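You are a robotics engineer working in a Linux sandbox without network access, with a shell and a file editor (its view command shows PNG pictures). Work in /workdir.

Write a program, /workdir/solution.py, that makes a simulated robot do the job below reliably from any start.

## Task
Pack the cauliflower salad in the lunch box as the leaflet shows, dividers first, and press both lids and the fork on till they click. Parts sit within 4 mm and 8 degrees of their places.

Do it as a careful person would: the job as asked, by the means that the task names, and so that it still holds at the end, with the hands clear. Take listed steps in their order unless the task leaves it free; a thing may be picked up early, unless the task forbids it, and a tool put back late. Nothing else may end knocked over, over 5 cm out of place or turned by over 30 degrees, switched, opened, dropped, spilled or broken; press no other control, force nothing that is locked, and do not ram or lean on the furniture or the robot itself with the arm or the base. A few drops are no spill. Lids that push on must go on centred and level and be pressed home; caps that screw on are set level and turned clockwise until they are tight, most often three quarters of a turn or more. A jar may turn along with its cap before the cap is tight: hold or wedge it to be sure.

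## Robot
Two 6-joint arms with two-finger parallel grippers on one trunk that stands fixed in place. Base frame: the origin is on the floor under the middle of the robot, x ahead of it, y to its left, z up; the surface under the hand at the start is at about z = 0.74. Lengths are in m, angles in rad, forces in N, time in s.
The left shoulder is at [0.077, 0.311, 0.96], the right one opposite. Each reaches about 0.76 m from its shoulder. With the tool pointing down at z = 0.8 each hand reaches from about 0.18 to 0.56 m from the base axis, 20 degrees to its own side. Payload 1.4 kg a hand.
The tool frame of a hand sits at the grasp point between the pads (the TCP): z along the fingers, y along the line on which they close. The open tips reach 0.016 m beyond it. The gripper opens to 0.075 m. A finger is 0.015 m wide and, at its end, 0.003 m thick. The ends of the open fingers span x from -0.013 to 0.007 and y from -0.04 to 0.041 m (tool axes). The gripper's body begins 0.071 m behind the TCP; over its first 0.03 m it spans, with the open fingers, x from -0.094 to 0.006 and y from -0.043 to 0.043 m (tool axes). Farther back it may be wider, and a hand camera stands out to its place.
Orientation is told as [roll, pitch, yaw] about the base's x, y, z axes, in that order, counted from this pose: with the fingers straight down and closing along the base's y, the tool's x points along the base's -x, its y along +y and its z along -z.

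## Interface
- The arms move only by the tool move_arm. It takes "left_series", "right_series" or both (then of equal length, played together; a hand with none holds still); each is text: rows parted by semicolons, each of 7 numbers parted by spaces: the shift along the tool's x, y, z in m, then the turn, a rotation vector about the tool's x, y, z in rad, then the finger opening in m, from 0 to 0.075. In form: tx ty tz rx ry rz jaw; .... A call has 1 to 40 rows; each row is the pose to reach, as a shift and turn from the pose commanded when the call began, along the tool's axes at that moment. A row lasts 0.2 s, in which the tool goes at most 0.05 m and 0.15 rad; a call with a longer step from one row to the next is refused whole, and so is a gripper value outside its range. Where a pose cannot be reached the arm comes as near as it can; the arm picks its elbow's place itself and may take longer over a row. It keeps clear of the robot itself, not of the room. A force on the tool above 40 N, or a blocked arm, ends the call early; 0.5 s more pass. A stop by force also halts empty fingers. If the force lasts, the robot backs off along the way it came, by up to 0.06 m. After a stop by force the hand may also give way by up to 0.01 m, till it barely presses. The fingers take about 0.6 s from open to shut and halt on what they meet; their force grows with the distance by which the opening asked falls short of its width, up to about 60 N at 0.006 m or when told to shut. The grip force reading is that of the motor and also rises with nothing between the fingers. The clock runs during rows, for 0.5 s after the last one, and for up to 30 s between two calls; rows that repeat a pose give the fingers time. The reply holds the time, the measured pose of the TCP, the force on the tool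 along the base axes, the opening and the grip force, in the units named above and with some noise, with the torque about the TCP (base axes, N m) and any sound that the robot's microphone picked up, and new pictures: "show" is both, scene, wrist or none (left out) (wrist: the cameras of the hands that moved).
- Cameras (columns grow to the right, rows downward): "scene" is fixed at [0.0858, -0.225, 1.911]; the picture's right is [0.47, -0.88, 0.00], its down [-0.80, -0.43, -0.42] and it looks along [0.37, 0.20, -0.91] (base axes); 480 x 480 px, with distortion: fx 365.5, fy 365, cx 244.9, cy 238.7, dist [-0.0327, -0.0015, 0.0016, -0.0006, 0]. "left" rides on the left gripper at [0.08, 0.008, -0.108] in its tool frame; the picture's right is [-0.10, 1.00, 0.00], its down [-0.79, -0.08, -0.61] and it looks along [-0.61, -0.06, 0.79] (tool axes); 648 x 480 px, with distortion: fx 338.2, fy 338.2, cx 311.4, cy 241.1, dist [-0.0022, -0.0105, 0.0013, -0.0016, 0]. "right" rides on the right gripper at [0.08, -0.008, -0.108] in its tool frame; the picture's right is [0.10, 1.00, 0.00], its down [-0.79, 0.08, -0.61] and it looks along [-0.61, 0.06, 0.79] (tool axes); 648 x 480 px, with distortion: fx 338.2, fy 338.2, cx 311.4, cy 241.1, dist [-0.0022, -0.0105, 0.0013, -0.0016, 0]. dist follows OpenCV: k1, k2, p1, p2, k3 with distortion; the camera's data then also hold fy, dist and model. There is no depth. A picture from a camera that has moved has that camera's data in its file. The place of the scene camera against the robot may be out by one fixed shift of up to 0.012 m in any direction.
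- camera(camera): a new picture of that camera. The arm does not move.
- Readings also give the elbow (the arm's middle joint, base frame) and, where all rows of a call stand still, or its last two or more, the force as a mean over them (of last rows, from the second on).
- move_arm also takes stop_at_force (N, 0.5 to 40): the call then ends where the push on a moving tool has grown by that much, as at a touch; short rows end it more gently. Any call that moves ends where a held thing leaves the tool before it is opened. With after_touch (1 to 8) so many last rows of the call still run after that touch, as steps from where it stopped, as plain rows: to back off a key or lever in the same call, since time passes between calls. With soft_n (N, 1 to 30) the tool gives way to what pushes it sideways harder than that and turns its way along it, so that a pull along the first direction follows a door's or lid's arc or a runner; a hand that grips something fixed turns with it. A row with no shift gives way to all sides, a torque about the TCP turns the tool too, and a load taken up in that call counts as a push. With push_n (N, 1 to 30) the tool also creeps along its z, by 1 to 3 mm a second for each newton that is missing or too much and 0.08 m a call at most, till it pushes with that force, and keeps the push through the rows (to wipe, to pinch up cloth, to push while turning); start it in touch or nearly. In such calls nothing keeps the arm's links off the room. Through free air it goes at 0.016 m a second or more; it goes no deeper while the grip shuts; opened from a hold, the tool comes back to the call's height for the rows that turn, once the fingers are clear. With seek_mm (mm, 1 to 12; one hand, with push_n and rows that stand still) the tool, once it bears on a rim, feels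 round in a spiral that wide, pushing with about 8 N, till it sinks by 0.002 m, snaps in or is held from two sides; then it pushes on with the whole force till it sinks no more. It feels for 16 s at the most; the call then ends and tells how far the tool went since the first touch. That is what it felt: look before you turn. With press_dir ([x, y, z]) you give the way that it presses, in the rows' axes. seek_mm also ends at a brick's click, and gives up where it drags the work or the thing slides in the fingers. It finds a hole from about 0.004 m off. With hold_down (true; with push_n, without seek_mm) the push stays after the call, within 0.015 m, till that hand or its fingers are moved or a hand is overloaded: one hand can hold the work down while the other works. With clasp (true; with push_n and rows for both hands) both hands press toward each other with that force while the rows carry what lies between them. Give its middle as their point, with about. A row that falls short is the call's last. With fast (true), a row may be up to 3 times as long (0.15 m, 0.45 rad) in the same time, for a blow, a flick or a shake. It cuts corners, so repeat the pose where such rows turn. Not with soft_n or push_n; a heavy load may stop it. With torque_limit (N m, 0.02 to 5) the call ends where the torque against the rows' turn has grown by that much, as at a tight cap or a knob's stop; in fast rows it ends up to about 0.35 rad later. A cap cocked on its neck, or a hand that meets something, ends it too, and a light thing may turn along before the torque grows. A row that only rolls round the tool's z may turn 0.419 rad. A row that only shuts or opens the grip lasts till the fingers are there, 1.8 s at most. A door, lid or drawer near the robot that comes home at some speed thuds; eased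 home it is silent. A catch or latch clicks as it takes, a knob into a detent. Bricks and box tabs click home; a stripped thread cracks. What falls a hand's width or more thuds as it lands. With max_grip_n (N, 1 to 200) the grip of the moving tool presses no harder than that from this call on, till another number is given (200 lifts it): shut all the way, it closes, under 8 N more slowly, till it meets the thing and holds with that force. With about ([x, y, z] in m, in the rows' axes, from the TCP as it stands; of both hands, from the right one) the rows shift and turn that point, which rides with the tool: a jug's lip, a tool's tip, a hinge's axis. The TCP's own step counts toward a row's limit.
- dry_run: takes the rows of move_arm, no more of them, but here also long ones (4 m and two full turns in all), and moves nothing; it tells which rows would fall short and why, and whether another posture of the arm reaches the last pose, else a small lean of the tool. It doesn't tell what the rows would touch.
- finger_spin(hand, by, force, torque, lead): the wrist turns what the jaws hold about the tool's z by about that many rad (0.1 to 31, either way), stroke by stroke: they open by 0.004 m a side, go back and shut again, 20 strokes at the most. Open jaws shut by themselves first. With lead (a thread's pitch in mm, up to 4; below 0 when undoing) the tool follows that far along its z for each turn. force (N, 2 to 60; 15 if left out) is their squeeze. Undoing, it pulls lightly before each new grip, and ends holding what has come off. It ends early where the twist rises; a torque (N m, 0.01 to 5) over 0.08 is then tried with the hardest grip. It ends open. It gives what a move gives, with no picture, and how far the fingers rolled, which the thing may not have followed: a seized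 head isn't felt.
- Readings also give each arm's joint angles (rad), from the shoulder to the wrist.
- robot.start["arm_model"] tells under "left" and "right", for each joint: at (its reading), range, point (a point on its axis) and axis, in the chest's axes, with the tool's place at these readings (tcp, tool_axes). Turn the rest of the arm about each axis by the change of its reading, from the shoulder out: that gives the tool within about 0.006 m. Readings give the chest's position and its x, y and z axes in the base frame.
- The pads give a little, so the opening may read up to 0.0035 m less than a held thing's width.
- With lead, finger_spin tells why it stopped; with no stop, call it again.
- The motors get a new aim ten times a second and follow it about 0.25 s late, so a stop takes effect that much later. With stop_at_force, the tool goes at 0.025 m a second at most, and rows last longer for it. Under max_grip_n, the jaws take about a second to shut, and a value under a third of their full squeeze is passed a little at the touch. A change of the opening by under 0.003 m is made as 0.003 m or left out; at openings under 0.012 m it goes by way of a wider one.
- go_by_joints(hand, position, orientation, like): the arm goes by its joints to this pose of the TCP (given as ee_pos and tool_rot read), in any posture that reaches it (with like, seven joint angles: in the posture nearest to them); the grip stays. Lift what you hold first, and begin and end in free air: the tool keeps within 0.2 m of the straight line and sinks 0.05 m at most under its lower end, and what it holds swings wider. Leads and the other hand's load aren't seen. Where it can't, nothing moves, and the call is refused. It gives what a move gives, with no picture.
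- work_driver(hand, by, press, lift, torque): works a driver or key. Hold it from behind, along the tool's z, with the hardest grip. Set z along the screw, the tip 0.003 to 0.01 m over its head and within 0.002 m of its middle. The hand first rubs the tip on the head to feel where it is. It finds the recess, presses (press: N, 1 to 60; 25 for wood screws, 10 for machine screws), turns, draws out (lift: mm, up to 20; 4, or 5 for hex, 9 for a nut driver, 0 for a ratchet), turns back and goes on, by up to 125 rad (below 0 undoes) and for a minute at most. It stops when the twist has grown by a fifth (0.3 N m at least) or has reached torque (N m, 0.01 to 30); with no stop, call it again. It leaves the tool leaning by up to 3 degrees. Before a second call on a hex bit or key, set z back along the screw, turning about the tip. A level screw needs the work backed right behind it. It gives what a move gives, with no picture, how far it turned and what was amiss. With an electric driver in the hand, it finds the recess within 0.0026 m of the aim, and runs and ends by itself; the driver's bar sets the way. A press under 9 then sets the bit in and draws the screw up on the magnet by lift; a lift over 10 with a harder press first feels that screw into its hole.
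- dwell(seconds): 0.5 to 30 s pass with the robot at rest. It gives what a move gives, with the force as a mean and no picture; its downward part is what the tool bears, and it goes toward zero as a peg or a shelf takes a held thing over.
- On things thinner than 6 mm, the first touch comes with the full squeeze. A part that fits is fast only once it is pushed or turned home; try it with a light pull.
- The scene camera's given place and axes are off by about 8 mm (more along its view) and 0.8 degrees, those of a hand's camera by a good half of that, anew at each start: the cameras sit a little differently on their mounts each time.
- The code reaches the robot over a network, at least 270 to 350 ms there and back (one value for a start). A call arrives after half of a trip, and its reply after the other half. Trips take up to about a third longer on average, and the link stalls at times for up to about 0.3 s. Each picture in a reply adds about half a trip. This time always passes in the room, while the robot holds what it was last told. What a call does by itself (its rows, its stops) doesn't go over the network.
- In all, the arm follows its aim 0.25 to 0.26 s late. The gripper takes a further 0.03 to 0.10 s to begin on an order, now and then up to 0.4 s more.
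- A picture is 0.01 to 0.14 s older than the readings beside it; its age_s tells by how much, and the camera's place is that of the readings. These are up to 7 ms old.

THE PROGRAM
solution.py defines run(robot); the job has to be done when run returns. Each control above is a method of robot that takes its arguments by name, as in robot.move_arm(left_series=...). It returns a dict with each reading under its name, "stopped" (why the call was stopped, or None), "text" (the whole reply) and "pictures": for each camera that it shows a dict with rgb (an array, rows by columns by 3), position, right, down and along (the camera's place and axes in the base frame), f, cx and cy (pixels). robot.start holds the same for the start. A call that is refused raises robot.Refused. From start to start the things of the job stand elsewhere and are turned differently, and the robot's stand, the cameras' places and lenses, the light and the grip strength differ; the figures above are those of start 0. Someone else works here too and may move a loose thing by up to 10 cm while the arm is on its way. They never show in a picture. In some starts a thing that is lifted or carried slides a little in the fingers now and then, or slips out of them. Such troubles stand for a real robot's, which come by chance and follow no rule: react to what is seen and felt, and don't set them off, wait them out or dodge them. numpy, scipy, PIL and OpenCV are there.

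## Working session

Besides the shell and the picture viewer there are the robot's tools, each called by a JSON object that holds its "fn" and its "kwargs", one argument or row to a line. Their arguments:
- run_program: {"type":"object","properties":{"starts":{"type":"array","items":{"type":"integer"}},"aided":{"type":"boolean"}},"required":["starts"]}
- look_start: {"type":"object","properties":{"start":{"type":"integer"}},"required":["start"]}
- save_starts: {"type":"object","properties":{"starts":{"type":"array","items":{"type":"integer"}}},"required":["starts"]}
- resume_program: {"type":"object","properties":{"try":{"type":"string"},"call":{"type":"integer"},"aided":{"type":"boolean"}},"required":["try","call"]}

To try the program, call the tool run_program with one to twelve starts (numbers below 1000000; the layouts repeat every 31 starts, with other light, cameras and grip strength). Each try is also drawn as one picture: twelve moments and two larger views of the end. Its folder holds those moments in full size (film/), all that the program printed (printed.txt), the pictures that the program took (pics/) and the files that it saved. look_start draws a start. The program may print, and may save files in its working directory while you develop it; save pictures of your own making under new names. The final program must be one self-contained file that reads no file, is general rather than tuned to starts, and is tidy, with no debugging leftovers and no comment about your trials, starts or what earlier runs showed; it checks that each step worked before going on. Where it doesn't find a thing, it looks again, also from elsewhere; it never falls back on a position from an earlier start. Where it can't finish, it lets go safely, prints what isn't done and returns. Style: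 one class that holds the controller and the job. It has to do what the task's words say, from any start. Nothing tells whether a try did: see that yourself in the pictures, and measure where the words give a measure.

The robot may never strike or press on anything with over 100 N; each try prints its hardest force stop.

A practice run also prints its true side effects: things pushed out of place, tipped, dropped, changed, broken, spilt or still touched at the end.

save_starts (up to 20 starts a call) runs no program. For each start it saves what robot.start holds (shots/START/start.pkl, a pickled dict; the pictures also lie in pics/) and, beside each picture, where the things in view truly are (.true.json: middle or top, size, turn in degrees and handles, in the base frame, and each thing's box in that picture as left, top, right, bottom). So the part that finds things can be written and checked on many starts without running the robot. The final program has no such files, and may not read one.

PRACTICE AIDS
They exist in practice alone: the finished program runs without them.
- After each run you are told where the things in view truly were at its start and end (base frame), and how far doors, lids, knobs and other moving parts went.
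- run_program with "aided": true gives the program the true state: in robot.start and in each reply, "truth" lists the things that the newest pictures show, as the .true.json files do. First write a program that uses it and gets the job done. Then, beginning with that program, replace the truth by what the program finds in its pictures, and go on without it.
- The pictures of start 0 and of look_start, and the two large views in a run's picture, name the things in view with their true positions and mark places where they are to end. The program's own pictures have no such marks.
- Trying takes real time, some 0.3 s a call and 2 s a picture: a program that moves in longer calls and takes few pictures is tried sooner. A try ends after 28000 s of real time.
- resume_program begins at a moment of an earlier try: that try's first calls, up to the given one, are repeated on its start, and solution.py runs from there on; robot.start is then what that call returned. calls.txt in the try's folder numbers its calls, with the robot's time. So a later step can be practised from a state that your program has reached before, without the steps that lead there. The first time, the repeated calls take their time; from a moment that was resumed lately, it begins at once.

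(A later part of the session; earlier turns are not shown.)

```bash
cd /workdir/dev; wc -l src/*.py job.py; cat src/a_base.py src/b_pics.py
```

```text
   307 src/a_base.py
   306 src/b_pics.py
   220 src/c_things.py
   403 src/d_ctrl.py
   215 src/e_find.py
   337 src/f_plan.py
   153 src/g_job.py
  1941 job.py
  3882 total
"""Packs the cauliflower salad into the lunch box as the leaflet shows.

The arms are soft and their readings are off, so the program first calibrates each arm and hand
camera on the lunch box. It then finds every part in the hand cameras' pictures, plans grips that
are clear of the surroundings, and checks each step by picture, by feel or by its click.

Lengths are in m and angles in rad. A pose is a 4 x 4 matrix; the origin of a thing is the middle
of its underside. The box's x axis points to its far wall, its y axis away from the cup rings.
"""
from types import SimpleNamespace as Record

import cv2
import numpy as np
from scipy.optimize import least_squares
from scipy.spatial.transform import Rotation

TABLE = 0.74
UP = np.array([0.0, 0.0, 1.0])
OPEN = 0.075
RELAY = 1.5         # the planner's cost of setting a thing down on its way
HOVER = 0.07        # from this far above a grip the hand takes its last look


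# ---------------------------------------------------------------------------------- geometry

def frame(rot=np.eye(3), pos=(0.0, 0.0, 0.0)):
    """Poses from rotations and positions, which may both be stacked."""
    shape = np.broadcast_shapes(np.shape(rot)[:-2], np.shape(pos)[:-1])
    pose = np.zeros(shape + (4, 4))
    pose[..., :3, :3], pose[..., :3, 3], pose[..., 3, 3] = rot, pos, 1.0
    return pose


def about(axis, angle):
    """Rotations about the x (0), y (1) or z (2) axis."""
    i, j = (axis + 1) % 3, (axis + 2) % 3
    rot = np.zeros(np.shape(angle) + (3, 3))
    rot[..., axis, axis] = 1.0
    rot[..., i, i] = rot[..., j, j] = np.cos(angle)
    rot[..., j, i], rot[..., i, j] = np.sin(angle), -np.sin(angle)
    return rot


def level(x, y, z, yaw=0.0):
    return frame(about(2, yaw), (x, y, z))


def shift(x=0.0, y=0.0, z=0.0):
    return frame(pos=(x, y, z))


def raised(pose, height):
    return shift(z=height) @ pose


def inverse(pose):
    return np.linalg.inv(pose)


def apply(pose, points):
    return points @ np.swapaxes(pose[..., :3, :3], -1, -2) + pose[..., None, :3, 3]


def moved(pose, step):
    """The pose shifted by step[:3] and turned about its own origin by the vector step[3:]."""
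    return frame(Rotation.from_rotvec(step[3:]).as_matrix() @ pose[:3, :3], pose[:3, 3] + step[:3])


def offset(pose, origin):
    """The step that takes origin to pose: the inverse of moved."""
    turn = Rotation.from_matrix(pose[..., :3, :3] @ np.swapaxes(origin[..., :3, :3], -1, -2))
    return np.concatenate([pose[..., :3, 3] - origin[..., :3, 3], turn.as_rotvec()], -1)


def length(vectors):
    return np.linalg.norm(vectors, axis=-1)


def unit(vectors):
    return vectors / (length(vectors)[..., None] + 1e-12)


def yaw_of(pose):
    return np.arctan2(pose[1, 0], pose[0, 0])


def tilt_of(pose):
    return np.arccos(np.clip(pose[2, 2], -1, 1))


def grid(*axes):
    """All combinations of the values, one to a row."""
    return np.stack(np.meshgrid(*axes, indexing="ij"), -1).reshape(-1, len(axes)).astype(float)


FINGERS_DOWN = np.diag([-1.0, 1.0, -1.0])


def attitude(heading, lean, roll=0.0):
    """Rotation of the tool; with a lean the fingers point forward along the heading."""
    return about(2, heading) @ about(1, -lean) @ about(0, roll) @ FINGERS_DOWN


def angles_of(tool):
    """Heading, lean and roll of a tool pose."""
    return Rotation.from_matrix(tool[:3, :3] @ FINGERS_DOWN).as_euler("ZYX") * (1, -1, 1)


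def eased(steps):
    """The shares of a way of so many full steps, from a gentle start to a gentle end."""
    count = int(1.25 * steps) + 1
    speed = np.minimum(np.minimum(np.arange(count), np.arange(count)[::-1]) + 0.7, 1 + count / 6)
    return np.cumsum(speed)[:, None] / speed.sum()


def line(start, end, step=0.02, turn=0.08):
    """Tool poses from start (left out) to end. A change of heading alone keeps a load level."""
    a, b = angles_of(start), angles_of(end)
    way = end[:3, 3] - start[:3, 3]
    share = eased(max(length(way) / step, length(b - a) / turn))
    return frame(attitude(*(a + share * (b - a)).T), start[:3, 3] + share * way)


def solid(pose, size, corner=0.0):
    """An obstacle on this pose: a block, or an upright cylinder if the corners have a radius."""
    half = np.array(size) / 2
    return Record(pose=pose @ shift(z=half[2]), half=half, corner=corner)


def carried(pose, blocks):
    """Solids that are given in the frame of a pose, in the base frame."""
    return [Record(pose=pose @ block.pose, half=block.half, corner=block.corner) for block in blocks]


def thickened(blocks, point):
    """The solids with each thin wall made thick on the side away from a point, so that a finger
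    there cannot seem to reach through it."""
    grown = []
    for block in blocks:
        more = 0.007 * (block.half < 0.002) * (1, 1, 0)
        away = np.sign((block.pose[:3, 3] - point) @ block.pose[:3, :3])
        grown.append(Record(pose=block.pose @ frame(pos=more * away), half=block.half + more, corner=block.corner))
    return grown


def distance(points, block):
    """Signed distance of points from a solid."""
    gap = np.abs((points - block.pose[:3, 3]) @ block.pose[:3, :3]) - block.half
    x, y, z = gap[..., 0] + block.corner, gap[..., 1] + block.corner, gap[..., 2]
    side = np.hypot(np.maximum(x, 0), np.maximum(y, 0)) + np.minimum(np.maximum(x, y), 0) - block.corner
    return np.hypot(np.maximum(side, 0), np.maximum(z, 0)) + np.minimum(np.maximum(side, z), 0)


def nearest(points, blocks, most):
    """The distance of points from the nearest of the solids, as far as it is less than most."""
    least = np.full(points.shape[:-1], float(most))
    low, high = points.reshape(-1, 3).min(0, initial=9), points.reshape(-1, 3).max(0, initial=-9)
    for block in blocks:
        middle, extent = block.pose[:3, 3], np.abs(block.pose[:3, :3]) @ block.half + most
        if (middle + extent > low).all() and (middle - extent < high).all():
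            near = np.abs(points[..., 2] - middle[2]) < extent[2]
            near &= np.abs(points[..., 1] - middle[1]) < extent[1]
            near &= np.abs(points[..., 0] - middle[0]) < extent[0]
            least[near] = np.minimum(least[near], distance(points[near], block))
    return least


def blocked(eye, points, block):
    """Whether the solid lies on the line of sight to each point, and not merely right at the point."""
    start = (eye - block.pose[:3, 3]) @ block.pose[:3, :3]
    way = (points - eye) @ block.pose[:3, :3] + 1e-12
    a, b = (-block.half - start) / way, (block.half - 0.001 * UP - start) / way
    enter, leave = np.minimum(a, b).max(-1), np.maximum(a, b).min(-1)
    if block.corner:
        pace = length(way[:, :2])
        closest = -(way[:, :2] @ start[:2]) / pace ** 2
        miss = length(start[:2] + closest[:, None] * way[:, :2])
        chord = np.sqrt(np.maximum(block.corner ** 2 - miss ** 2, 0)) / pace
        enter, leave = np.maximum(enter, closest - chord), np.minimum(leave, closest + chord)
    return (enter < leave) & (enter > 0) & (enter < 1 - 0.004 / length(way))


# ---------------------------------------------------------------------------------- the arm

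SHOULDER = {"left": np.array([0.06, 0.3, 0.96]), "right": np.array([0.06, -0.3, 0.96])}
UPPER_ARM, FOREARM, WRIST = 0.264, np.array([0.245, 0.0, 0.06]), 0.074
TCP_IN_WRIST = np.array([0.1663, 0.0, -0.044])
TOOL_IN_WRIST = np.array([[0.0, 0.0, 1.0], [0.0, 1.0, 0.0], [-1.0, 0.0, 0.0]])
LINKS = ((2, (0, 0, 0)), (1, (0.02, 0, 0)), (1, (0, 0, UPPER_ARM)), (1, FOREARM), (2, (WRIST, 0, 0)), (0, (0, 0, 0)))
JOINT_LOW = np.array([-2.58, -1.535, -1.03, -1.535, -1.535, -2.059])
JOINT_HIGH = np.array([2.58, 2.059, 1.48, 1.535, 1.535, 2.059])
MIDDLE = np.array([0.0, 0.24, 0.2, 1.13, 0.0, 0.0])
BACKLASH = np.radians([0.155, 0.07, 0.0, 0.08, 0.13, 0.08])
# How far a joint's command must lead it before it moves down (first row) or up.
FRICTION_LAG = np.array([[-9, -35, -19, -21, -18, -15], [9, 25, 13, 21, 18, 15]]) / 1000
JOINT_STIFFNESS = np.array([80.0, 80.0, 80.0, 10.0, 10.0, 10.0])


def chain(side, q):
    """Tool pose, points on the joints' axes and those axes, for (stacked) joint angles."""
    rot, pos, points, axes = np.eye(3), SHOULDER[side] + 0 * q[..., :3], [], []
    for joint, (axis, link) in enumerate(LINKS):
        pos = pos + rot @ np.array(link)
        rot = rot @ about(axis, q[..., joint])
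        points.append(pos)
        axes.append(rot[..., axis])
    return frame(rot @ TOOL_IN_WRIST, pos + rot @ TCP_IN_WRIST), np.stack(points, -2), np.stack(axes, -2)


def forward(side, q):
    return chain(side, q)[0]


def jacobian(side, q, point=None):
    """Motion of a point that rides with the tool (the TCP if none is given) per joint."""
    tool, points, axes = chain(side, q)
    return np.vstack([np.cross(axes, (tool[:3, 3] if point is None else point) - points).T, axes.T])


def backward(side, tool):
    """Joint angles for (stacked) tool poses; NaN where the arm is too short."""
    rot = tool[..., :3, :3] @ TOOL_IN_WRIST.T
    wrist = tool[..., :3, 3] - rot @ TCP_IN_WRIST - SHOULDER[side]
    swing = np.arctan2(wrist[..., 1], wrist[..., 0])
    rot = about(2, -swing) @ rot
    pitch = np.arctan2(-rot[..., 2, 0], rot[..., 0, 0])
    x = length(wrist[..., :2]) - 0.02 - WRIST * np.cos(pitch)
    z = wrist[..., 2] + WRIST * np.sin(pitch)
    fore = length(FOREARM)
    cosine = (x * x + z * z - UPPER_ARM ** 2 - fore ** 2) / (2 * UPPER_ARM * fore)
    bend = np.arccos(np.where(np.abs(cosine) < 1, cosine, np.nan))
    lift = np.arctan2(x, z) - np.arctan2(fore * np.sin(bend), UPPER_ARM + fore * np.cos(bend))
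    elbow = bend - np.arctan2(FOREARM[0], FOREARM[2])
    return np.stack([swing, lift, elbow, pitch - lift - elbow, np.arcsin(np.clip(rot[..., 1, 0], -1, 1)),
                     np.arctan2(-rot[..., 1, 2], rot[..., 1, 1])], -1)


def read_joints(side, reply):
    """Joint angles from a reply, sharpened by the more finely told pose of the tool."""
    a, sign = reply[side + "_joint angles"], 1 if side == "right" else -1
    q = np.array([sign * a[0], a[1], a[3] - np.pi / 2, a[4], sign * (np.pi / 2 - a[5]), sign * a[6]])
    roll, pitch, yaw = reply[side + "_tool_rot"]
    told = frame(attitude(yaw, -pitch, roll), reply[side + "_ee_pos"])
    weight = np.repeat([10.0, 1.7], 3)
    rows = np.vstack([jacobian(side, q) * weight[:, None], np.eye(6)])
    return q + np.linalg.lstsq(rows, np.r_[offset(told, forward(side, q)) * weight, np.zeros(6)], rcond=None)[0]


def joint_errors(errors, q):
    """True less read joint angles: zero offsets, and sag under the weight of the links."""
    fore = np.cos(q[..., 1] + q[..., 2] - 0.24)
    hand = np.cos(q[..., 1] + q[..., 2] + q[..., 3])
    load = np.zeros(np.shape(q))
    load[..., 3] = 1.35 * hand
    load[..., 2] = load[..., 3] + 5.1 * fore
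    load[..., 1] = load[..., 2] + 8.2 * np.sin(q[..., 1])
    return errors[:6] + np.r_[0, errors[17:20], 0, 0] * load


def stand_error(side, errors):
    """The shift and tilt of the arm's foot, given that the TCP is read about right in a middle posture."""
    foot = shift(*SHOULDER[side])
    drift = forward(side, MIDDLE + joint_errors(errors, MIDDLE))[:3, 3] - forward(side, MIDDLE)[:3, 3]
    return moved(foot, np.r_[errors[6:9] - drift, errors[9:11], 0]) @ inverse(foot)


def true_tool(side, errors, q):
    return stand_error(side, errors) @ forward(side, q + joint_errors(errors, q))


def true_mount(mount, errors):
    return moved(mount, errors[11:17])


# Errors of an arm: 6 joint zeros, shift (3) and tilt (2) of its foot, camera mount (6), sag (3).
USUAL_ERRORS = np.r_[np.zeros(17), 0.0008, 0.0, 0.009]
ERROR_SPREAD = np.r_[0.015, 0.015, 0.015, 0.04, 0.04, 0.06, [0.003] * 3, [0.01] * 2, [0.006] * 3, [0.008] * 3, 0.001, 0.001, 0.004]
FINGERTIP = np.array([0.0065, 0.0015, 0.015])       # the corner that the camera sees, from the pad


def wrist_motor(side, tools):
    """Points on the motor that stands out from the wrist, away from the robot, for (stacked) tool poses."""
    wrist = apply(tools, -TCP_IN_WRIST[None] @ TOOL_IN_WRIST)
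    across = unit(np.cross(UP, wrist - SHOULDER[side]))
    axis = unit(np.cross(tools[..., None, :3, 2], across))
    along, around = grid([0.055, 0.091], np.arange(8) * np.pi / 4).T[..., None]
    return wrist + along * axis + 0.031 * (np.cos(around) * across + np.sin(around) * np.cross(axis, across))


def finger(jaw, z):
    """The four corners of a finger's cross-section at each z of the tool frame, in mm."""
    back = np.interp(-z, [-16, 7, 27, 37, 49], [-5, -26, -43, -58, -90])
    thick = np.interp(-z, [-16, 10, 19, 31, 50], [3, 7.5, 11, 16, 25])
    return np.stack([np.c_[x, 500 * jaw + y, z] for x in (0 * z + 7, back) for y in (0 * z, thick)], 1)


def hand_points(jaw):
    """Points on the edges of the fingers, and on the gripper, wrist and camera, in the tool frame."""
    edges = finger(jaw, np.r_[np.arange(16, -50, -3.5), -56]).reshape(-1, 3)
    around = np.linspace(0, 2 * np.pi, 10, endpoint=False)
    rest = [grid([-94, 6], np.linspace(-1, 1, 9) * max(43, 500 * jaw + 15), [-56, -86]),
            grid(np.linspace(-80, -8, 6), [-43, 43], [-56, -86]),
            (80, 0, -108) + grid([-22, 0, 22], [-26, 0, 26], [-1, 25]) @ about(1, -0.66) * (1, 1, -1)]
    rest += [np.c_[-44 + r * np.cos(around), r * np.sin(around), 0 * around + h]
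             for r, h in ((30, -125), (42, -170), (48, -240))]
    return np.vstack([edges, edges * (1, -1, 1)] + rest) / 1000


# ---------------------------------------------------------------------------------- pictures

def lens(view, points):
    """Pixels of points that are given in the camera's own frame."""
    x, y = np.moveaxis(points[..., :2] / np.maximum(points[..., 2:], 1e-3), -1, 0)
    k1, k2, p1, p2, k3 = view.dist
    r = np.minimum(x * x + y * y, 2.5)
    gain = 1 + r * (k1 + r * (k2 + r * k3))
    bent = np.stack([x * gain + 2 * p1 * x * y + p2 * (r + 2 * x * x),
                     y * gain + 2 * p2 * x * y + p1 * (r + 2 * y * y)], -1)
    return bent * view.focal + view.centre


def project(view, points):
    return lens(view, (points - view.pose[:3, 3]) @ view.pose[:3, :3])


def rays(view, pixels):
    matrix = np.array([[view.focal[0], 0, view.centre[0]], [0, view.focal[1], view.centre[1]], [0, 0, 1]])
    flat = cv2.undistortPoints(np.array(pixels, float).reshape(-1, 1, 2), matrix, view.dist).reshape(-1, 2)
    return np.c_[flat, np.ones(len(flat))] @ view.pose[:3, :3].T


def on_height(view, pixels, z):
    """Where the pixels' lines of sight meet a level plane."""
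    way = rays(view, pixels)
    return view.pose[:3, 3] + way * ((z - view.pose[2, 3]) / np.minimum(way[:, 2], -0.05))[:, None]


def in_view(view, point):
    """Whether the point is in the picture and not behind the gripper."""
    ahead = unit(point - view.pose[:3, 3]) @ view.pose[:3, 2] > 0.5
< truncated lines 351-365 >
...ement(cv2.MORPH_ELLIPSE, (2 * radius + 1, 2 * radius + 1))


def blobs(mask, least):
    """The pixels (column, row) of each connected patch of at least that area, the largest first."""
    count, labels, stats, _ = cv2.connectedComponentsWithStats(mask.astype(np.uint8))
    order = sorted(range(1, count), key=lambda i: -stats[i, cv2.CC_STAT_AREA])
    return [np.argwhere(labels == i)[:, ::-1] for i in order if stats[i, cv2.CC_STAT_AREA] >= least]


def band(values, a, b, c, d):
    return ramp(values, a, b) * ramp(values, d, c)


def colour(view, name):
    """How well each pixel matches a named colour, from 0 to 1."""
    if name not in view.colours:
        r, g, b = np.moveaxis(cv2.GaussianBlur(view.image, (0, 0), 0.7) + 6, -1, 0)
        view.colours[name] = COLOURS[name](np.log(r / g), np.log(b / g), g).astype(np.float16)
    return view.colours[name].astype(np.float32)


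# By the logarithms of red and of blue over green, and by brightness, in pictures that give the gripper this grey.
GRIPPER_GREY = 42.5
COLOURS = {
    "teal": lambda r, b, g: ramp(r - np.minimum(b + 0.1, 0), -0.13, -0.32),
    "not teal": lambda r, b, g: 1 - COLOURS["teal"](r, b, g),
    "white": lambda r, b, g: band(r, -0.45, -0.25, 0.08, 0.16) * ramp(b, -0.24, -0.14) * ramp(g, 55, 80),
    "cream": lambda r, b, g: band(r + 0.7 * b, -0.4, -0.22, -0.01, 0.03) * band(b, -0.26, -0.19, -0.05, -0.015)
                             * ramp(g, 50, 75),
    "pale green": lambda r, b, g: band(r, -0.33, -0.24, -0.03, 0.03) * band(b, -0.62, -0.52, -0.17, -0.09)
                                  * ramp(g, 65, 95),
    "stalk": lambda r, b, g: ramp(r + b, -0.11, -0.16) * band(b, -0.5, -0.4, -0.15, -0.11) * band(r, -0.3, -0.2, 0.12, 0.17),
    "dark green": lambda r, b, g: band(r - 0.3 * b, -0.42, -0.3, 0.3, 0.4) * ramp(r + b, -0.1, -0.22) * ramp(g, 85, 60),
    "cucumber": lambda r, b, g: np.maximum(COLOURS["pale green"](r, b, g), COLOURS["dark green"](r, b, g)),
    "pot": lambda r, b, g: np.maximum(COLOURS["pale green"](r, b, g), COLOURS["white"](r, b, g)),
    "green": lambda r, b, g: ramp(r, 0.0, -0.2) * ramp(b, -0.45, -0.62) * ramp(g, 25, 40),
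    "yellow": lambda r, b, g: band(r, -0.2, -0.05, 0.4, 0.48) * ramp(b, -0.45, -0.7),
    "orange": lambda r, b, g: ramp(r, 0.27, 0.4) * ramp(b + 3 * r, -0.1, 0.2),
}


def cleared(view):
    """The view with the contrast restored that the box's hazy lid takes away."""
    return Record(**{**vars(view), "image": np.clip(125 + 1.7 * (view.image - 125), 0, 255), "colours": {}, "ceiling": 255})


def gripper_mask(view, mount, jaw):
    """Where the fingers and the gripper's body cover the picture."""
    cuts = finger(jaw, np.array([16.0, 3, -10, -19, -31, -50, -70]))
    pieces = [np.vstack(pair) * (1, side, 1) for pair in zip(cuts, cuts[1:]) for side in (1, -1)]
    pieces.append(np.vstack([grid([-94, 6], [-20, 20], [-62]), grid([-94, 6], [-42, 42], [-70, -86])]))
    mask = np.zeros(view.image.shape[:2], np.uint8)
    for corners in pieces:
        pixels = lens(view, apply(inverse(mount), corners / 1000))
        cv2.fillConvexPoly(mask, cv2.convexHull(np.int32(np.rint(pixels))), 1)
    return mask


def grey_of(pixels):
    """The mean colour of the gripper's pixels, without glints and stray background."""
    light = pixels.sum(1)
    return pixels[light < 1.5 * np.median(light)].mean(0)


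def fingertip_pixels(views):
    """The two fingertips: what stays dark while the background changes from picture to picture."""
    light = np.max([view.image.max(2) for view in views], 0).astype(np.float32)
    soft = cv2.GaussianBlur(light, (0, 0), 1)
    dark = soft < np.median(soft[440:, 250:400]) + 45
    pixels = blobs(cv2.morphologyEx(dark.astype(np.uint8), cv2.MORPH_OPEN, disc(2)), 1)[0]
    tips = []
    for half in (pixels[pixels[:, 0] < 310], pixels[pixels[:, 0] >= 310]):
        u, v = np.rint(half[half[:, 1] <= half[:, 1].min() + 1].mean(0)).astype(int)
        patch = cv2.resize(light[v - 9:v + 12, u - 12:u + 13], None, fx=8, fy=8, interpolation=cv2.INTER_CUBIC)
        rows, columns = np.nonzero(patch < (np.median(patch[:32]) + patch[120:].min()) / 2)
        top = np.sort(rows)[20]
        tips.append((np.array([columns[rows < top + 16].mean(), top]) + 0.5) / 8 - 0.5 + (u - 12, v - 9))
    return np.array(tips)


def find_edges(view, name, pixels, normals, width):
    """The best edge along each outward normal: how far off it is, its merit, and whether the place
    is in view and not lost in glare. An edge counts most where the named colour ends at it."""
    steps = np.arange(-width - 4, width + 4.01, 0.5)
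    strip = pixels[:, None] + steps[:, None] * normals[:, None]
    hidden = cv2.dilate(sample(view.gripper, strip, outside=1.0), np.ones((1, 11), np.uint8)) > 0
    kernel = np.float32([[1, 1, 1, 1, 1, 0, -1, -1, -1, -1, -1]]) / 5
    across = sample(view.image, strip)
    middle = len(steps) // 2
    shown = ~hidden[:, middle] & (across[:, middle - 4:middle + 5].min((1, 2)) < 0.96 * view.ceiling)
    change = cv2.filter2D(np.log(across + 25), -1, kernel)
    contrast = np.hypot(change.mean(2), 2.5 * np.ptp(change, axis=2))
    fall = cv2.filter2D(sample(colour(view, name), strip), -1, kernel)
    merit = ramp(contrast, 0.05, 0.2) * (0.4 + 0.6 * np.minimum(1.25 * fall, 1))
    merit[hidden] = merit[:, :8] = merit[:, -8:] = 0
    rank = merit * (1 - 0.3 * np.abs(steps) / steps[-1]) * (1 + 0.3 * np.sqrt(contrast))
    best, each = np.clip(rank.argmax(1), 8, len(steps) - 9), np.arange(len(pixels))
    across = across[each[:, None], best[:, None] + np.arange(-5, 6)]
    outer = across[:, -2:].mean(1, keepdims=True)
    jump = across[:, :2].mean(1, keepdims=True) - outer
    cover = np.clip(((across - outer) * jump).sum(-1) / ((jump ** 2).sum(-1) + 1e-6), 0, 1)
    return steps[best] + (cover.sum(1) - 5.5) / 2, merit[each, best], shown


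def outline(view, corners, spacing):
    """Evenly spaced points on the outline of a convex body, with the outward normals in the picture."""
    eye = view.pose[:3, 3]
    shadow = (corners[:, :2] - eye[:2]) / np.maximum(eye[2] - corners[:, 2:], 0.005)
    hull = corners[cv2.convexHull(np.float32(shadow), returnPoints=False).ravel()]
    sides = np.roll(hull, -1, 0) - hull
    run = np.r_[0, np.cumsum(length(sides))]
    along = np.arange(spacing / 2, run[-1], spacing)
    index = np.searchsorted(run, along) - 1
    points = hull[index] + unit(sides[index]) * (along - run[index])[:, None]
    tangent = unit(project(view, points + 1e-4 * unit(sides[index])) - project(view, points))
    return points, np.c_[-tangent[:, 1], tangent[:, 0]]


def part(corners, name, spacing=0.002, above=-1.0, weight=1.0, behind=(), rough=0.0):
    """A convex piece of a thing, its colour and how rough its outline is. That counts from a height
    on, and where it is not behind the solids that stand for other pieces."""
    return Record(corners=corners, colour=name, spacing=spacing, above=above, weight=weight, behind=behind, rough=rough)


def edge_marks(view, pose, piece, width, screens):
    """Points of a part's outline with the edges that the picture shows near them."""
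    points, normals = outline(view, apply(pose, piece.corners), piece.spacing)
    own, pixels, eye = apply(inverse(pose), points), project(view, points), view.pose[:3, 3]
    scale = max(width / 6, 0.5, piece.rough * view.focal[0] / length(pose[:3, 3] - eye))
    gaps, merit, shown = find_edges(view, piece.colour, pixels, normals, max(width, int(3 * scale)))
    wanted = own[:, 2] > piece.above
    free = wanted & ((points - eye) @ view.pose[:3, 2] > 0.03)
    for block in list(screens) + carried(pose, piece.behind):
        free &= ~blocked(eye, points, block)
    good = free & (merit > 0.25)
    return Record(view=view, own=own[good], normals=normals[good], edges=(pixels + gaps[:, None] * normals)[good],
                  merit=merit[good], weight=piece.weight, scale=np.full(good.sum(), scale),
                  wanted=wanted.sum(), visible=(free & (shown | good)).sum())


def fit(views, guess, parts, spread, widths, screens=(), axes=np.eye(3)):
    """Moves a pose till the outlines of its parts lie on the edges in the pictures.

    spread is the uncertainty of the guess along and about the axes, widths are the search widths in
    pixels, and screens are solids that may hide the thing. Also tells how much of the outline was
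    in view, as a part (seen) and in points (visible), and the share of that which was matched.
    """
    root = np.kron(np.eye(2), axes) / spread
    pose, prior = guess, root @ root.T
    for width in widths:
        marks = [edge_marks(view, pose, piece, width, screens) for view in views for piece in parts]
        visible = sum(mark.visible for mark in marks)
        seen = visible / max(sum(mark.wanted for mark in marks), 1)
        if sum(len(mark.own) for mark in marks) < 6:
            return Record(pose=guess, information=prior, share=0.0, seen=seen, visible=visible)
        merit = np.concatenate([mark.merit for mark in marks])
        trust = np.concatenate([mark.merit * mark.weight for mark in marks]) ** 2
        scale, firm = np.concatenate([mark.scale for mark in marks]), prior * (10 if width > 10 else 1)
        for _ in range(4):
            misses, rows = [], []
            for mark in marks:
                points = apply(pose, mark.own)
                along = (project(mark.view, points + np.eye(4, 3)[:, None] * 1e-5) - mark.edges) * mark.normals
                slope = (along[:3] - along[3]).sum(-1).T / 1e-5
                misses.append(along[3].sum(-1))
                rows.append(np.c_[slope, np.cross(points - pose[:3, 3], slope)])
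            misses, rows = np.concatenate(misses), np.vstack(rows)
            weights = trust / (scale ** 2 + misses ** 2)
            information = rows.T @ (rows * weights[:, None]) + firm
            pose = moved(pose, -np.linalg.solve(information, rows.T @ (weights * misses) + firm @ offset(pose, guess)))
    share = merit[np.abs(misses) < 2.5 * scale].sum() / visible
    return Record(pose=pose, information=information, share=share, seen=seen, visible=visible)


def spot(points, name, poor=0.1, good=0.5, behind=()):
    """Points within a thing, the colour that they show, and what share of it is poor or good."""
    return Record(points=points, colour=name, poor=poor, good=good, behind=behind)


def filling(views, pose, area, screens, lenient):
    """How well the pictures show the colour of a spot, from 0 to 1. If lenient, glare counts as hidden."""
    points = apply(pose, area.points)
    count = len(points) / 8
    total = count * (0.25 * area.poor + 0.75 * area.good)
    for view in views:
        pixels = project(view, points)
        free = sample(view.gripper, pixels, outside=1.0).ravel() < 0.5
        if lenient:
            free &= sample(view.image, pixels).min(-1).ravel() < 0.85 * view.ceiling
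        for block in list(screens) + carried(pose, area.behind):
            free &= ~blocked(view.pose[:3, 3], points, block)
        total, count = total + sample(colour(view, area.colour), pixels).ravel()[free].sum(), count + free.sum()
    return float(ramp(total / count, area.poor, area.good))


def hollow(views, pose):
    """Whether the pot's lid shows its open side at the top of this pose. The wall inside its rim is
    then much darker than the rim."""
    shades = [1.0]
    for view in views:
        rim, wall = (project(view, apply(pose, ring(radius, 0.012))) for radius in (0.024, 0.0205))
        free = sample(view.gripper, rim, outside=1.0) + sample(view.gripper, wall, outside=1.0) == 0
        free &= sample(colour(view, "green"), rim) > 0.5
        shades += list(sample(view.image, wall)[free, 1] / sample(view.image, rim)[free, 1])
    return np.percentile(shades, 20) < 0.75


def box_guesses(view):
    """Rough poses of the box from the largest filled patches of its colour. Such a patch may be cut
    off at any side, and the camera's pitch may be well off."""
    filled = cv2.morphologyEx((colour(view, "teal") > 0.5).astype(np.uint8), cv2.MORPH_CLOSE, disc(3))
    for pixels in blobs(cv2.morphologyEx(filled, cv2.MORPH_OPEN, disc(4)), 3000)[:2]:
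        for share in ((0.5, 0.5), (0, 0), (0, 1), (1, 0), (1, 1)):
            for pitch in (0, -0.06, 0.06, -0.12, 0.12):
                pitched = Record(**{**vars(view), "pose": view.pose @ frame(about(0, pitch))})
                points = on_height(pitched, pixels[::7], TABLE + 0.03)
                yaw = (np.radians(cv2.minAreaRect(np.float32(points[:, :2]))[2]) + np.pi / 4) % (np.pi / 2) - np.pi / 4
                own = (points @ about(2, yaw))[:, :2]
                spare = np.minimum(np.ptp(own, axis=0) - BOX_SIZE[:2] - 0.02, 0)
                middle = (own.min(0) + own.max(0)) / 2 + spare * (np.array(share) - 0.5)
                yield view.pose @ inverse(pitched.pose) @ level(0, 0, TABLE, yaw) @ shift(*middle)


def evidence(views, name, xs, ys, height):
    """A map of a level plane: how well the views agree that each cell has this colour."""
    cells, total, weights = grid(xs, ys, [TABLE + height]), 0, 0
    for view in views:
        way = cells - view.pose[:3, 3]
        pixels = project(view, cells).reshape(len(xs), len(ys), 2)
        weight = ((unit(way) @ view.pose[:3, 2] > 0.5) / np.maximum(length(way), 0.25) ** 3).reshape(pixels.shape[:2])
        weight *= 1 - sample(view.gripper, pixels, outside=1.0)
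        total, weights = total + weight * sample(colour(view, name), pixels), weights + weight
    return np.float32(total / (weights + 2))


def patches(views, face, low, high, count, lift=0.0):
    """The poses, within these bounds and so far above the table, at which a coloured face stands
    out most from its surround."""
    cell = 0.002
    rim = int(max(face.size) / 2 / cell) + 12
    steps = np.arange(-rim, rim + 1) * cell
    xs, ys = (np.arange(a + steps[0], b + steps[-1], cell) for a, b in zip(low, high))
    seen = evidence(views, face.colour, xs, ys, face.height + lift)
    xs, ys, scores = xs[rim:-rim], ys[rim:-rim], []
    yaws = np.arange(0, np.pi, 0.05) if face.size[0] != face.size[1] else [0.0]
    for yaw in yaws:
        shape = solid(level(0, 0, -0.5, yaw), (*face.size, 1), face.corner)
        gap = distance(grid(steps, steps, [0]), shape).reshape(len(steps), -1)
        inside, around = gap < 0, (gap > 0.012) & (gap < 0.022)
        kernel = np.float32(inside / inside.sum() - 0.8 * around / around.sum())
        scores.append(cv2.filter2D(seen, -1, kernel)[rim:-rim, rim:-rim])
    score, turn, poses = np.max(scores, 0), np.argmax(scores, 0), []
    while len(poses) < count and score.max() > 0.2:
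        i, j = np.unravel_index(score.argmax(), score.shape)
        poses.append(level(xs[i], ys[j], TABLE + lift, yaws[turn[i, j]]))
        shape = solid(raised(poses[-1], -0.5), (*face.size, 1), face.corner)
        score[distance(grid(xs, ys, [TABLE]), shape).reshape(score.shape) < 0.016] = 0
    return poses
```

```bash
cd /workdir/dev; cat src/c_things.py
```

```text
# ---------------------------------------------------------------------------------- the things

def ring(radius, z, x=0.0, y=0.0):
    around = np.linspace(0, 2 * np.pi, 40, endpoint=False)
    return np.c_[x + radius * np.cos(around), y + radius * np.sin(around), z + 0 * around]


def rounded(size, corner, z, inset=0.0):
    """A level rectangle with rounded corners."""
    arcs = ring(corner - inset, z)
    arcs[:, :2] += np.sign(arcs[:, :2] + 1e-9) * (np.array(size[:2]) / 2 - corner)
    return arcs


def lathe(*profile):
    """Corners of a round body from pairs of radius and height in mm."""
    return np.vstack([ring(radius / 1000, z / 1000) for radius, z in profile])


def prism(*layers):
    """Corners of a body that is mirrored in y, from lists of x, half width and z in mm."""
    return np.vstack([grid(xs, [-half, half], zs) for xs, half, zs in layers]) / 1000


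def cylinder(diameter, height, foot=0.0):
    return solid(shift(z=foot), (diameter, diameter, height), diameter / 2)


def face(name, height, x, y=None):
    """The patch of colour by which a thing is first found: a disc, or a strip if it has two sizes."""
    return Record(colour=name, height=height, size=(x, y or x), corner=0.0 if y else x / 2)


BOX_SIZE = (0.162, 0.236, 0.05)
BOX_WALL = 0.003
BOX_FLOOR = 0.004
BOX_SHELL = part(np.vstack([rounded(BOX_SIZE, 0.0074, z, inset) for z, inset in
                            ((0.001, 0.0025), (0.003, 0.001), (0.048, 0), (0.0493, 0.0005), (0.05, 0.0018))]),
                 "teal", 0.005, above=0.006)
BOX_WALLS = [solid(shift(x=s * (BOX_SIZE[0] - BOX_WALL) / 2), (BOX_WALL, *BOX_SIZE[1:])) for s in (1, -1)] + \
            [solid(shift(y=s * (BOX_SIZE[1] - BOX_WALL) / 2), (BOX_SIZE[0], BOX_WALL, BOX_SIZE[2])) for s in (1, -1)]
FAR_RING, NEAR_RING = (0.0386, -0.0811), (-0.0391, -0.0811)
BOX_RINGS = [part(np.vstack([ring(0.0244, z, *middle) for z in (0.005, 0.0117)]), "not teal", 0.005, above=0.011, behind=BOX_WALLS)
             for middle in (FAR_RING, NEAR_RING)]
BOX_SOCKETS = [solid(shift(*middle), (0.0488, 0.0488, 0.0117), 0.0244) for middle in (FAR_RING, NEAR_RING)]
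SLOTS = (0.0115, -0.046)
BOX_RIBS = [solid(shift(x, y), (0.006, 0.009, 0.044)) for x in (0.075, -0.075) for y in SLOTS]
PLATE = prism(([-77.5, 77.5], 1.5, [2, 42]), ([-75.5, 75.5], 0.9, [0, 44]))
PLATE_BODY = solid(np.eye(4), (0.155, 0.003, 0.044))
FILLED_SLOTS = [part(PLATE + (0, y, BOX_FLOOR), "white", 0.005, above=0.007, weight=0.35, behind=BOX_WALLS + BOX_RIBS)
                for y in SLOTS]

# The workstation, from the middle of its cutting board.
BOARD = solid(np.eye(4), (0.232, 0.232, 0.008))
BOARD_TOP = part(prism(([-116, 116], 116, [7.5])), "white", 0.005)
BOARD_FACE = face("white", 0.008, 0.21, 0.21)
TABLE_LOW, TABLE_HIGH = np.array([-0.256, -0.9]), np.array([0.142, 0.224])
LEAFLET = solid(frame(about(1, 0.17), (0.054, -0.338, 0)) @ shift(x=0.05), (0.1, 0.428, 0.305))
WALL = solid(shift(0.199, 0, -0.1), (0.1, 3.0, 1.5))
ROBOT_BODY = [solid(shift(0.045, 0, 0.77), (0.26, 0.86, 0.092)), solid(shift(0.01, 0, 0.86), (0.2, 0.76, 1.0))]

PAD = np.array([-0.0015, 0.0, 0.008])       # where the fingers bear on a thing, in the tool frame
LEANS = np.arange(-0.39, 0.92, 0.13)
ROUND = np.arange(24) * np.pi / 12


def rolled(height, *angles):
    """Poses of a thing of this height that is rolled about its middle."""
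    return shift(z=height / 2) @ frame(about(0, np.array(angles, float))) @ shift(z=-height / 2)


def toppled(tilt, height, middle):
    """Poses of a round thing that has fallen over; a point on its axis, at middle, then lies at this height."""
    return frame(about(2, ROUND[::3]) @ about(1, tilt), height * UP) @ shift(z=-middle)


def holds(height, headings=(0.0,), leans=LEANS, rolls=(0.0,), offsets=(0.0,), sides=rolled(0, 0)):
    """Ways to grip a thing from these sides, as poses of the tool in the thing's frame, and their cost.
    Fingers that lean far aim a little short and low."""
    along, heading, lean, roll = grid(offsets, headings, leans, rolls).T
    rot = attitude(heading, lean, roll)
    aim = np.c_[along - 0.004 * ramp(lean, 0.65, 0.9), 0 * along, height - 0.009 * ramp(lean, 1.15, 1.55)]
    return Record(poses=(sides[:, None] @ frame(rot, aim - rot @ PAD)).reshape(-1, 4, 4),
                  cost=np.tile(np.abs(roll) + 20 * np.abs(along - offsets[0]), len(sides)))


def slack(radius, rolls=(0.0,), pitches=(0.0,), drops=(0.0,)):
    """Poses from which a flat-bottomed thing comes down on its place when it is let go, and their cost."""
    roll, pitch, drop = grid(rolls, pitches, drops).T
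    edge = frame(pos=radius * unit(np.c_[pitch, -roll, 0 * roll]))
    tilt = frame(about(1, pitch) @ about(0, roll))
    return Record(poses=frame(pos=np.outer(drop, UP)) @ edge @ tilt @ inverse(edge),
                  cost=4 * np.hypot(roll, pitch) + 90 * drop)


NO_SLACK = slack(0)
PUSHES = holds(-0.003, headings=np.radians(range(0, 360, 5))).poses     # shut fingers, from the top of a thing


def kind(name, parts, bodies, places, **more):
    """What the program knows of one kind of thing.

    parts, held_parts: its outline, standing and in the fingers
    bodies, screens: the solids that keep the hand off, and that hide what is behind it
    places: x, y, z and yaw in the box's frame
    free: whether it stands at its place with nothing to guide or hold it
    spills: whether it has to be kept level
    face, inside: its first sign in the pictures, and points with the colour that they show
    turns: the yaws at which it looks the same
    falls: the poses in which it may lie when it has fallen over
    width, squeeze, holds: how it is gripped
    shoves: how far the fingers may move it as they take it in the box
    slacks, table_slack: how it may be let go at each place, and on the table
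    rest: how far above its place it is let go
    descent: the heights above that through which it sinks, from the one at which it is lined up
    nudges: the shifts with which it is offered, one for each try
    press: the opening and the point at which it is pressed home
    """
    outer = np.vstack([piece.corners for piece in parts])
    edges = outer[::3] if len(outer) > 60 else np.vstack([np.linspace(a, b, 6) for a in outer[::2] for b in outer[1::3]])
    usual = dict(held_parts=parts, screens=bodies, free=False, spills=False, turns=ROUND, falls=(), shoves=(0.0,),
                 slacks=[NO_SLACK] * len(places), table_slack=NO_SLACK, rest=0.0, descent=(0.012, 0),
                 nudges=np.zeros((2, 2)), press=None)
    return Record(name=name, parts=parts, bodies=bodies, places=[level(*place) for place in places], edges=edges,
                  height=outer[:, 2].max(), **{**usual, **more})


FORK_HANDLE, FORK_HEAD = solid(shift(x=-0.0205), (0.1, 0.014, 0.012)), solid(shift(x=0.051), (0.04, 0.022, 0.003))
LID_CLIP = solid(shift(z=0.012), (0.025, 0.06, 0.017))
LID_FRAME = [solid(shift(x=s * 0.082), (0.014, 0.252, 0.012)) for s in (1, -1)] + \
            [solid(shift(y=s * 0.119), (0.178, 0.014, 0.012)) for s in (1, -1)]
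RACK = solid(shift(z=-0.005), (0.09, 0.05, 0.018))

DIVIDER = kind(
    "divider",
    [part(PLATE, "white", 0.004, above=0.016, weight=0.4)],
    [PLATE_BODY], [(0, y, BOX_FLOOR) for y in SLOTS],
    held_parts=[part(PLATE, "white", 0.004, weight=0.4)] +
               [part(prism(([x], 0.8, [z])), "white", 0.0008, behind=[PLATE_BODY]) for x, z in grid((-77.5, 77.5), (2, 42))],
    face=face("white", 0.042, 0.14, 0.004), inside=[spot(prism((range(-70, 71, 10), 0, [25, 35])), "white")],
    width=0.003, squeeze=60, holds=holds(0.032, offsets=(-0.014, -0.028, -0.042)), turns=(0, np.pi),
    descent=(0.05, 0.043, 0.036, 0.029, 0.015, 0),
    nudges=np.array([(0, 0), (0, 0), (0, -1.5), (0, 1.5), (-2, 0), (2, 0), (0, -3), (0, 3), (-3.5, 0), (3.5, 0)]) / 1000)
FLORET = kind(
    "floret",
    [part(lathe((16.8, 17), (18.8, 19.3), (19.5, 23), (18.4, 26.2), (11, 32), (7, 33.3)), "cream", weight=0.15, rough=0.001)],
    [cylinder(0.04, 0.028)], [(x, y, BOX_FLOOR) for x in (0.051, -0.051, 0) for y in (0.08925, 0.03925)],
    face=face("cream", 0.024, 0.028),
    inside=[spot(lathe((6, 24), (12, 22)), "cream"),
            spot(lathe((7, 2), (8, 6)), "stalk", -0.4, 0.6, behind=[cylinder(0.038, 0.011, foot=0.015)])],
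    width=0.04, squeeze=5, holds=holds(0.022, rolls=(0, -0.1, 0.1, -0.2, 0.2, -0.45, 0.45)),
    slacks=[slack(0.01, drops=(0, 0.005))] * 6, shoves=(0, 0.002, 0.004, 0.006, 0.009),
    free=True, rest=0.0015, falls=toppled(1.13, 0.0195, 0.02))
CUCUMBER = kind(
    "cucumber chunk",
    [part(lathe((20.3, 24)), "pale green", weight=0.25), part(lathe((20.3, 0.5), (20.3, 24)), "cucumber", 0.004, weight=0.15)],
    [cylinder(0.041, 0.024)], [(x, -0.0172, BOX_FLOOR) for x in (0.051, -0.051, 0)],
    face=face("cucumber", 0.024, 0.028),
    inside=[spot(lathe((14, 24)), "pale green", 0.05, 0.3, behind=[cylinder(0.042, 0.026)]),
            spot(lathe((20, 8), (20, 16)), "dark green", 0.05, 0.3, behind=[cylinder(0.042, 0.024)])],
    width=0.041, squeeze=6, holds=holds(0.022, leans=np.arange(-0.39, 1.6, 0.065)),
    slacks=[slack(0.02, rolls, drops=(0, 0.006, 0.012, 0.018)) for rolls in [(0, -0.1, 0.1, -0.19, 0.19)] * 2 + [(0,)]],
    table_slack=slack(0.02, pitches=(0, 0.2, 0.4, 0.6, 0.8)),
    free=True, rest=0.0015, falls=toppled(np.pi / 2, 0.0205, 0.0144))
CORN_CUP = kind(
    "corn cup",
    [part(lathe((19.4, 0.5), (26.8, 37.5), (26.3, 38.5)), "yellow", weight=0.25)],
    [cylinder(0.053, 0.038)], [(*NEAR_RING, BOX_FLOOR)],
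    face=face("yellow", 0.034, 0.04), inside=[spot(lathe((8, 34), (18, 34)), "yellow")],
    width=0.053, squeeze=6, holds=holds(0.037), spills=True)
POT = kind(
    "dressing pot",
    [part(lathe((20, 0.5), (22.4, 20), (22.4, 36.5)), "pot", above=0.012, weight=0.25)],
    [cylinder(0.045, 0.037)], [(*FAR_RING, BOX_FLOOR)],
    face=face("pale green", 0.035, 0.028), inside=[spot(lathe((12, 35)), "pale green", 0.05, 0.3), spot(lathe((22, 25)), "pot")],
    width=0.045, squeeze=6, holds=holds(0.033), spills=True)
POT_LID = kind(
    "dressing pot lid",
    [part(lathe((25.8, 0.3), (25.8, 11), (24.8, 12)), "green", weight=0.3)],
    [cylinder(0.052, 0.012)], [(*FAR_RING, 0.032)],
    face=face("green", 0.012, 0.04), inside=[spot(lathe((8, 12), (20, 12)), "green")],
    width=0.052, squeeze=8, holds=holds(0.0135, leans=np.arange(-0.39, 1.35, 0.13), sides=rolled(0.012, 0, np.pi)),
    table_slack=slack(0.026, pitches=(0, 0.2, -0.2, 0.4, -0.4, 1.15, -1.15), drops=(0, 0.025, 0.035, 0.045)),
    descent=(0.013, 0), press=(0.0, (0, 0, 0.012)),
    nudges=np.array([(0, 0), (2.5, 0), (-2.5, 0), (0, 2.5), (0, -2.5), (0, 0)]) / 1000)
BOX_LID = kind(
    "lunch box lid",
    [part(prism(([-85, 85], 122, [0.3, 11.5])), "teal", 0.005, weight=0.5),
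     part(prism(([-12.5, 12.5], 30, [13, 26.5]), ([-11, 11], 30, [29])), "teal", weight=0.3)],
    [solid(np.eye(4), (0.17, 0.244, 0.012)), LID_CLIP], [(0, 0, 0.041)], screens=LID_FRAME + [LID_CLIP],
    face=face("teal", 0.022, 0.018, 0.05), inside=[spot(grid([-0.008, 0, 0.008], [-0.02, 0, 0.02], [0.025]), "teal")],
    width=0.06, squeeze=30, holds=holds(0.026), turns=(0, np.pi), rest=0.001, press=(OPEN, (0, 0, 0.012)))
FORK = kind(
    "fork",
    [part(prism(([-70.5, 29.5], 7, [0, 11.7])), "orange", weight=0.3, behind=[FORK_HEAD]),
     part(prism(([29.5], 7, [0, 2.5]), ([41], 11.5, [0, 2.5]), ([70.5], 10.5, [0, 2])), "orange", weight=0.3, behind=[FORK_HANDLE])],
    [FORK_HANDLE, FORK_HEAD], [(0, -0.0057, 0.065, -np.pi / 2)],
    face=face("orange", 0.006, 0.13, 0.01), inside=[spot(prism((range(-65, 30, 6), 2, [8])), "orange")],
    falls=np.vstack([level(0, 0, 0, turn) @ rolled(0.0117, 0.45, -0.45, np.pi / 2, -np.pi / 2, np.pi) for turn in (0, np.pi)]),
    width=0.014, squeeze=20, turns=(0,),
    holds=holds(0.0135, headings=(0, np.pi), offsets=(-0.055,), sides=rolled(0.0117, *ROUND[::6])),
    slacks=[slack(0.007, rolls=(0, -0.07, 0.07, -0.14, 0.14, -0.21, 0.21))],
    table_slack=slack(0.007, rolls=(0, 0.55, -0.55, 2.1, -2.1), drops=(0, 0.004, 0.008, 0.012)),
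    rest=0.001, descent=(0.01, 0), nudges=np.zeros((4, 2)), press=(0.0, (-0.006, 0, 0.012)))

SHUT_BOX = [Record(**{**vars(piece), "corners": apply(BOX_LID.places[0], piece.corners)}) for piece in BOX_LID.parts]
STEPS = (DIVIDER, FLORET, CUCUMBER, CORN_CUP, POT, POT_LID, BOX_LID, FORK)


def middle_of(thing):
    return apply(thing.pose, UP[None] * thing.kind.height / 2)[0]


def top_of(thing):
    """The point over the middle of a thing's outline, at its greatest height."""
    points = apply(thing.pose, thing.kind.edges)
    return np.r_[points[:, :2].mean(0), points[:, 2].max()]
```

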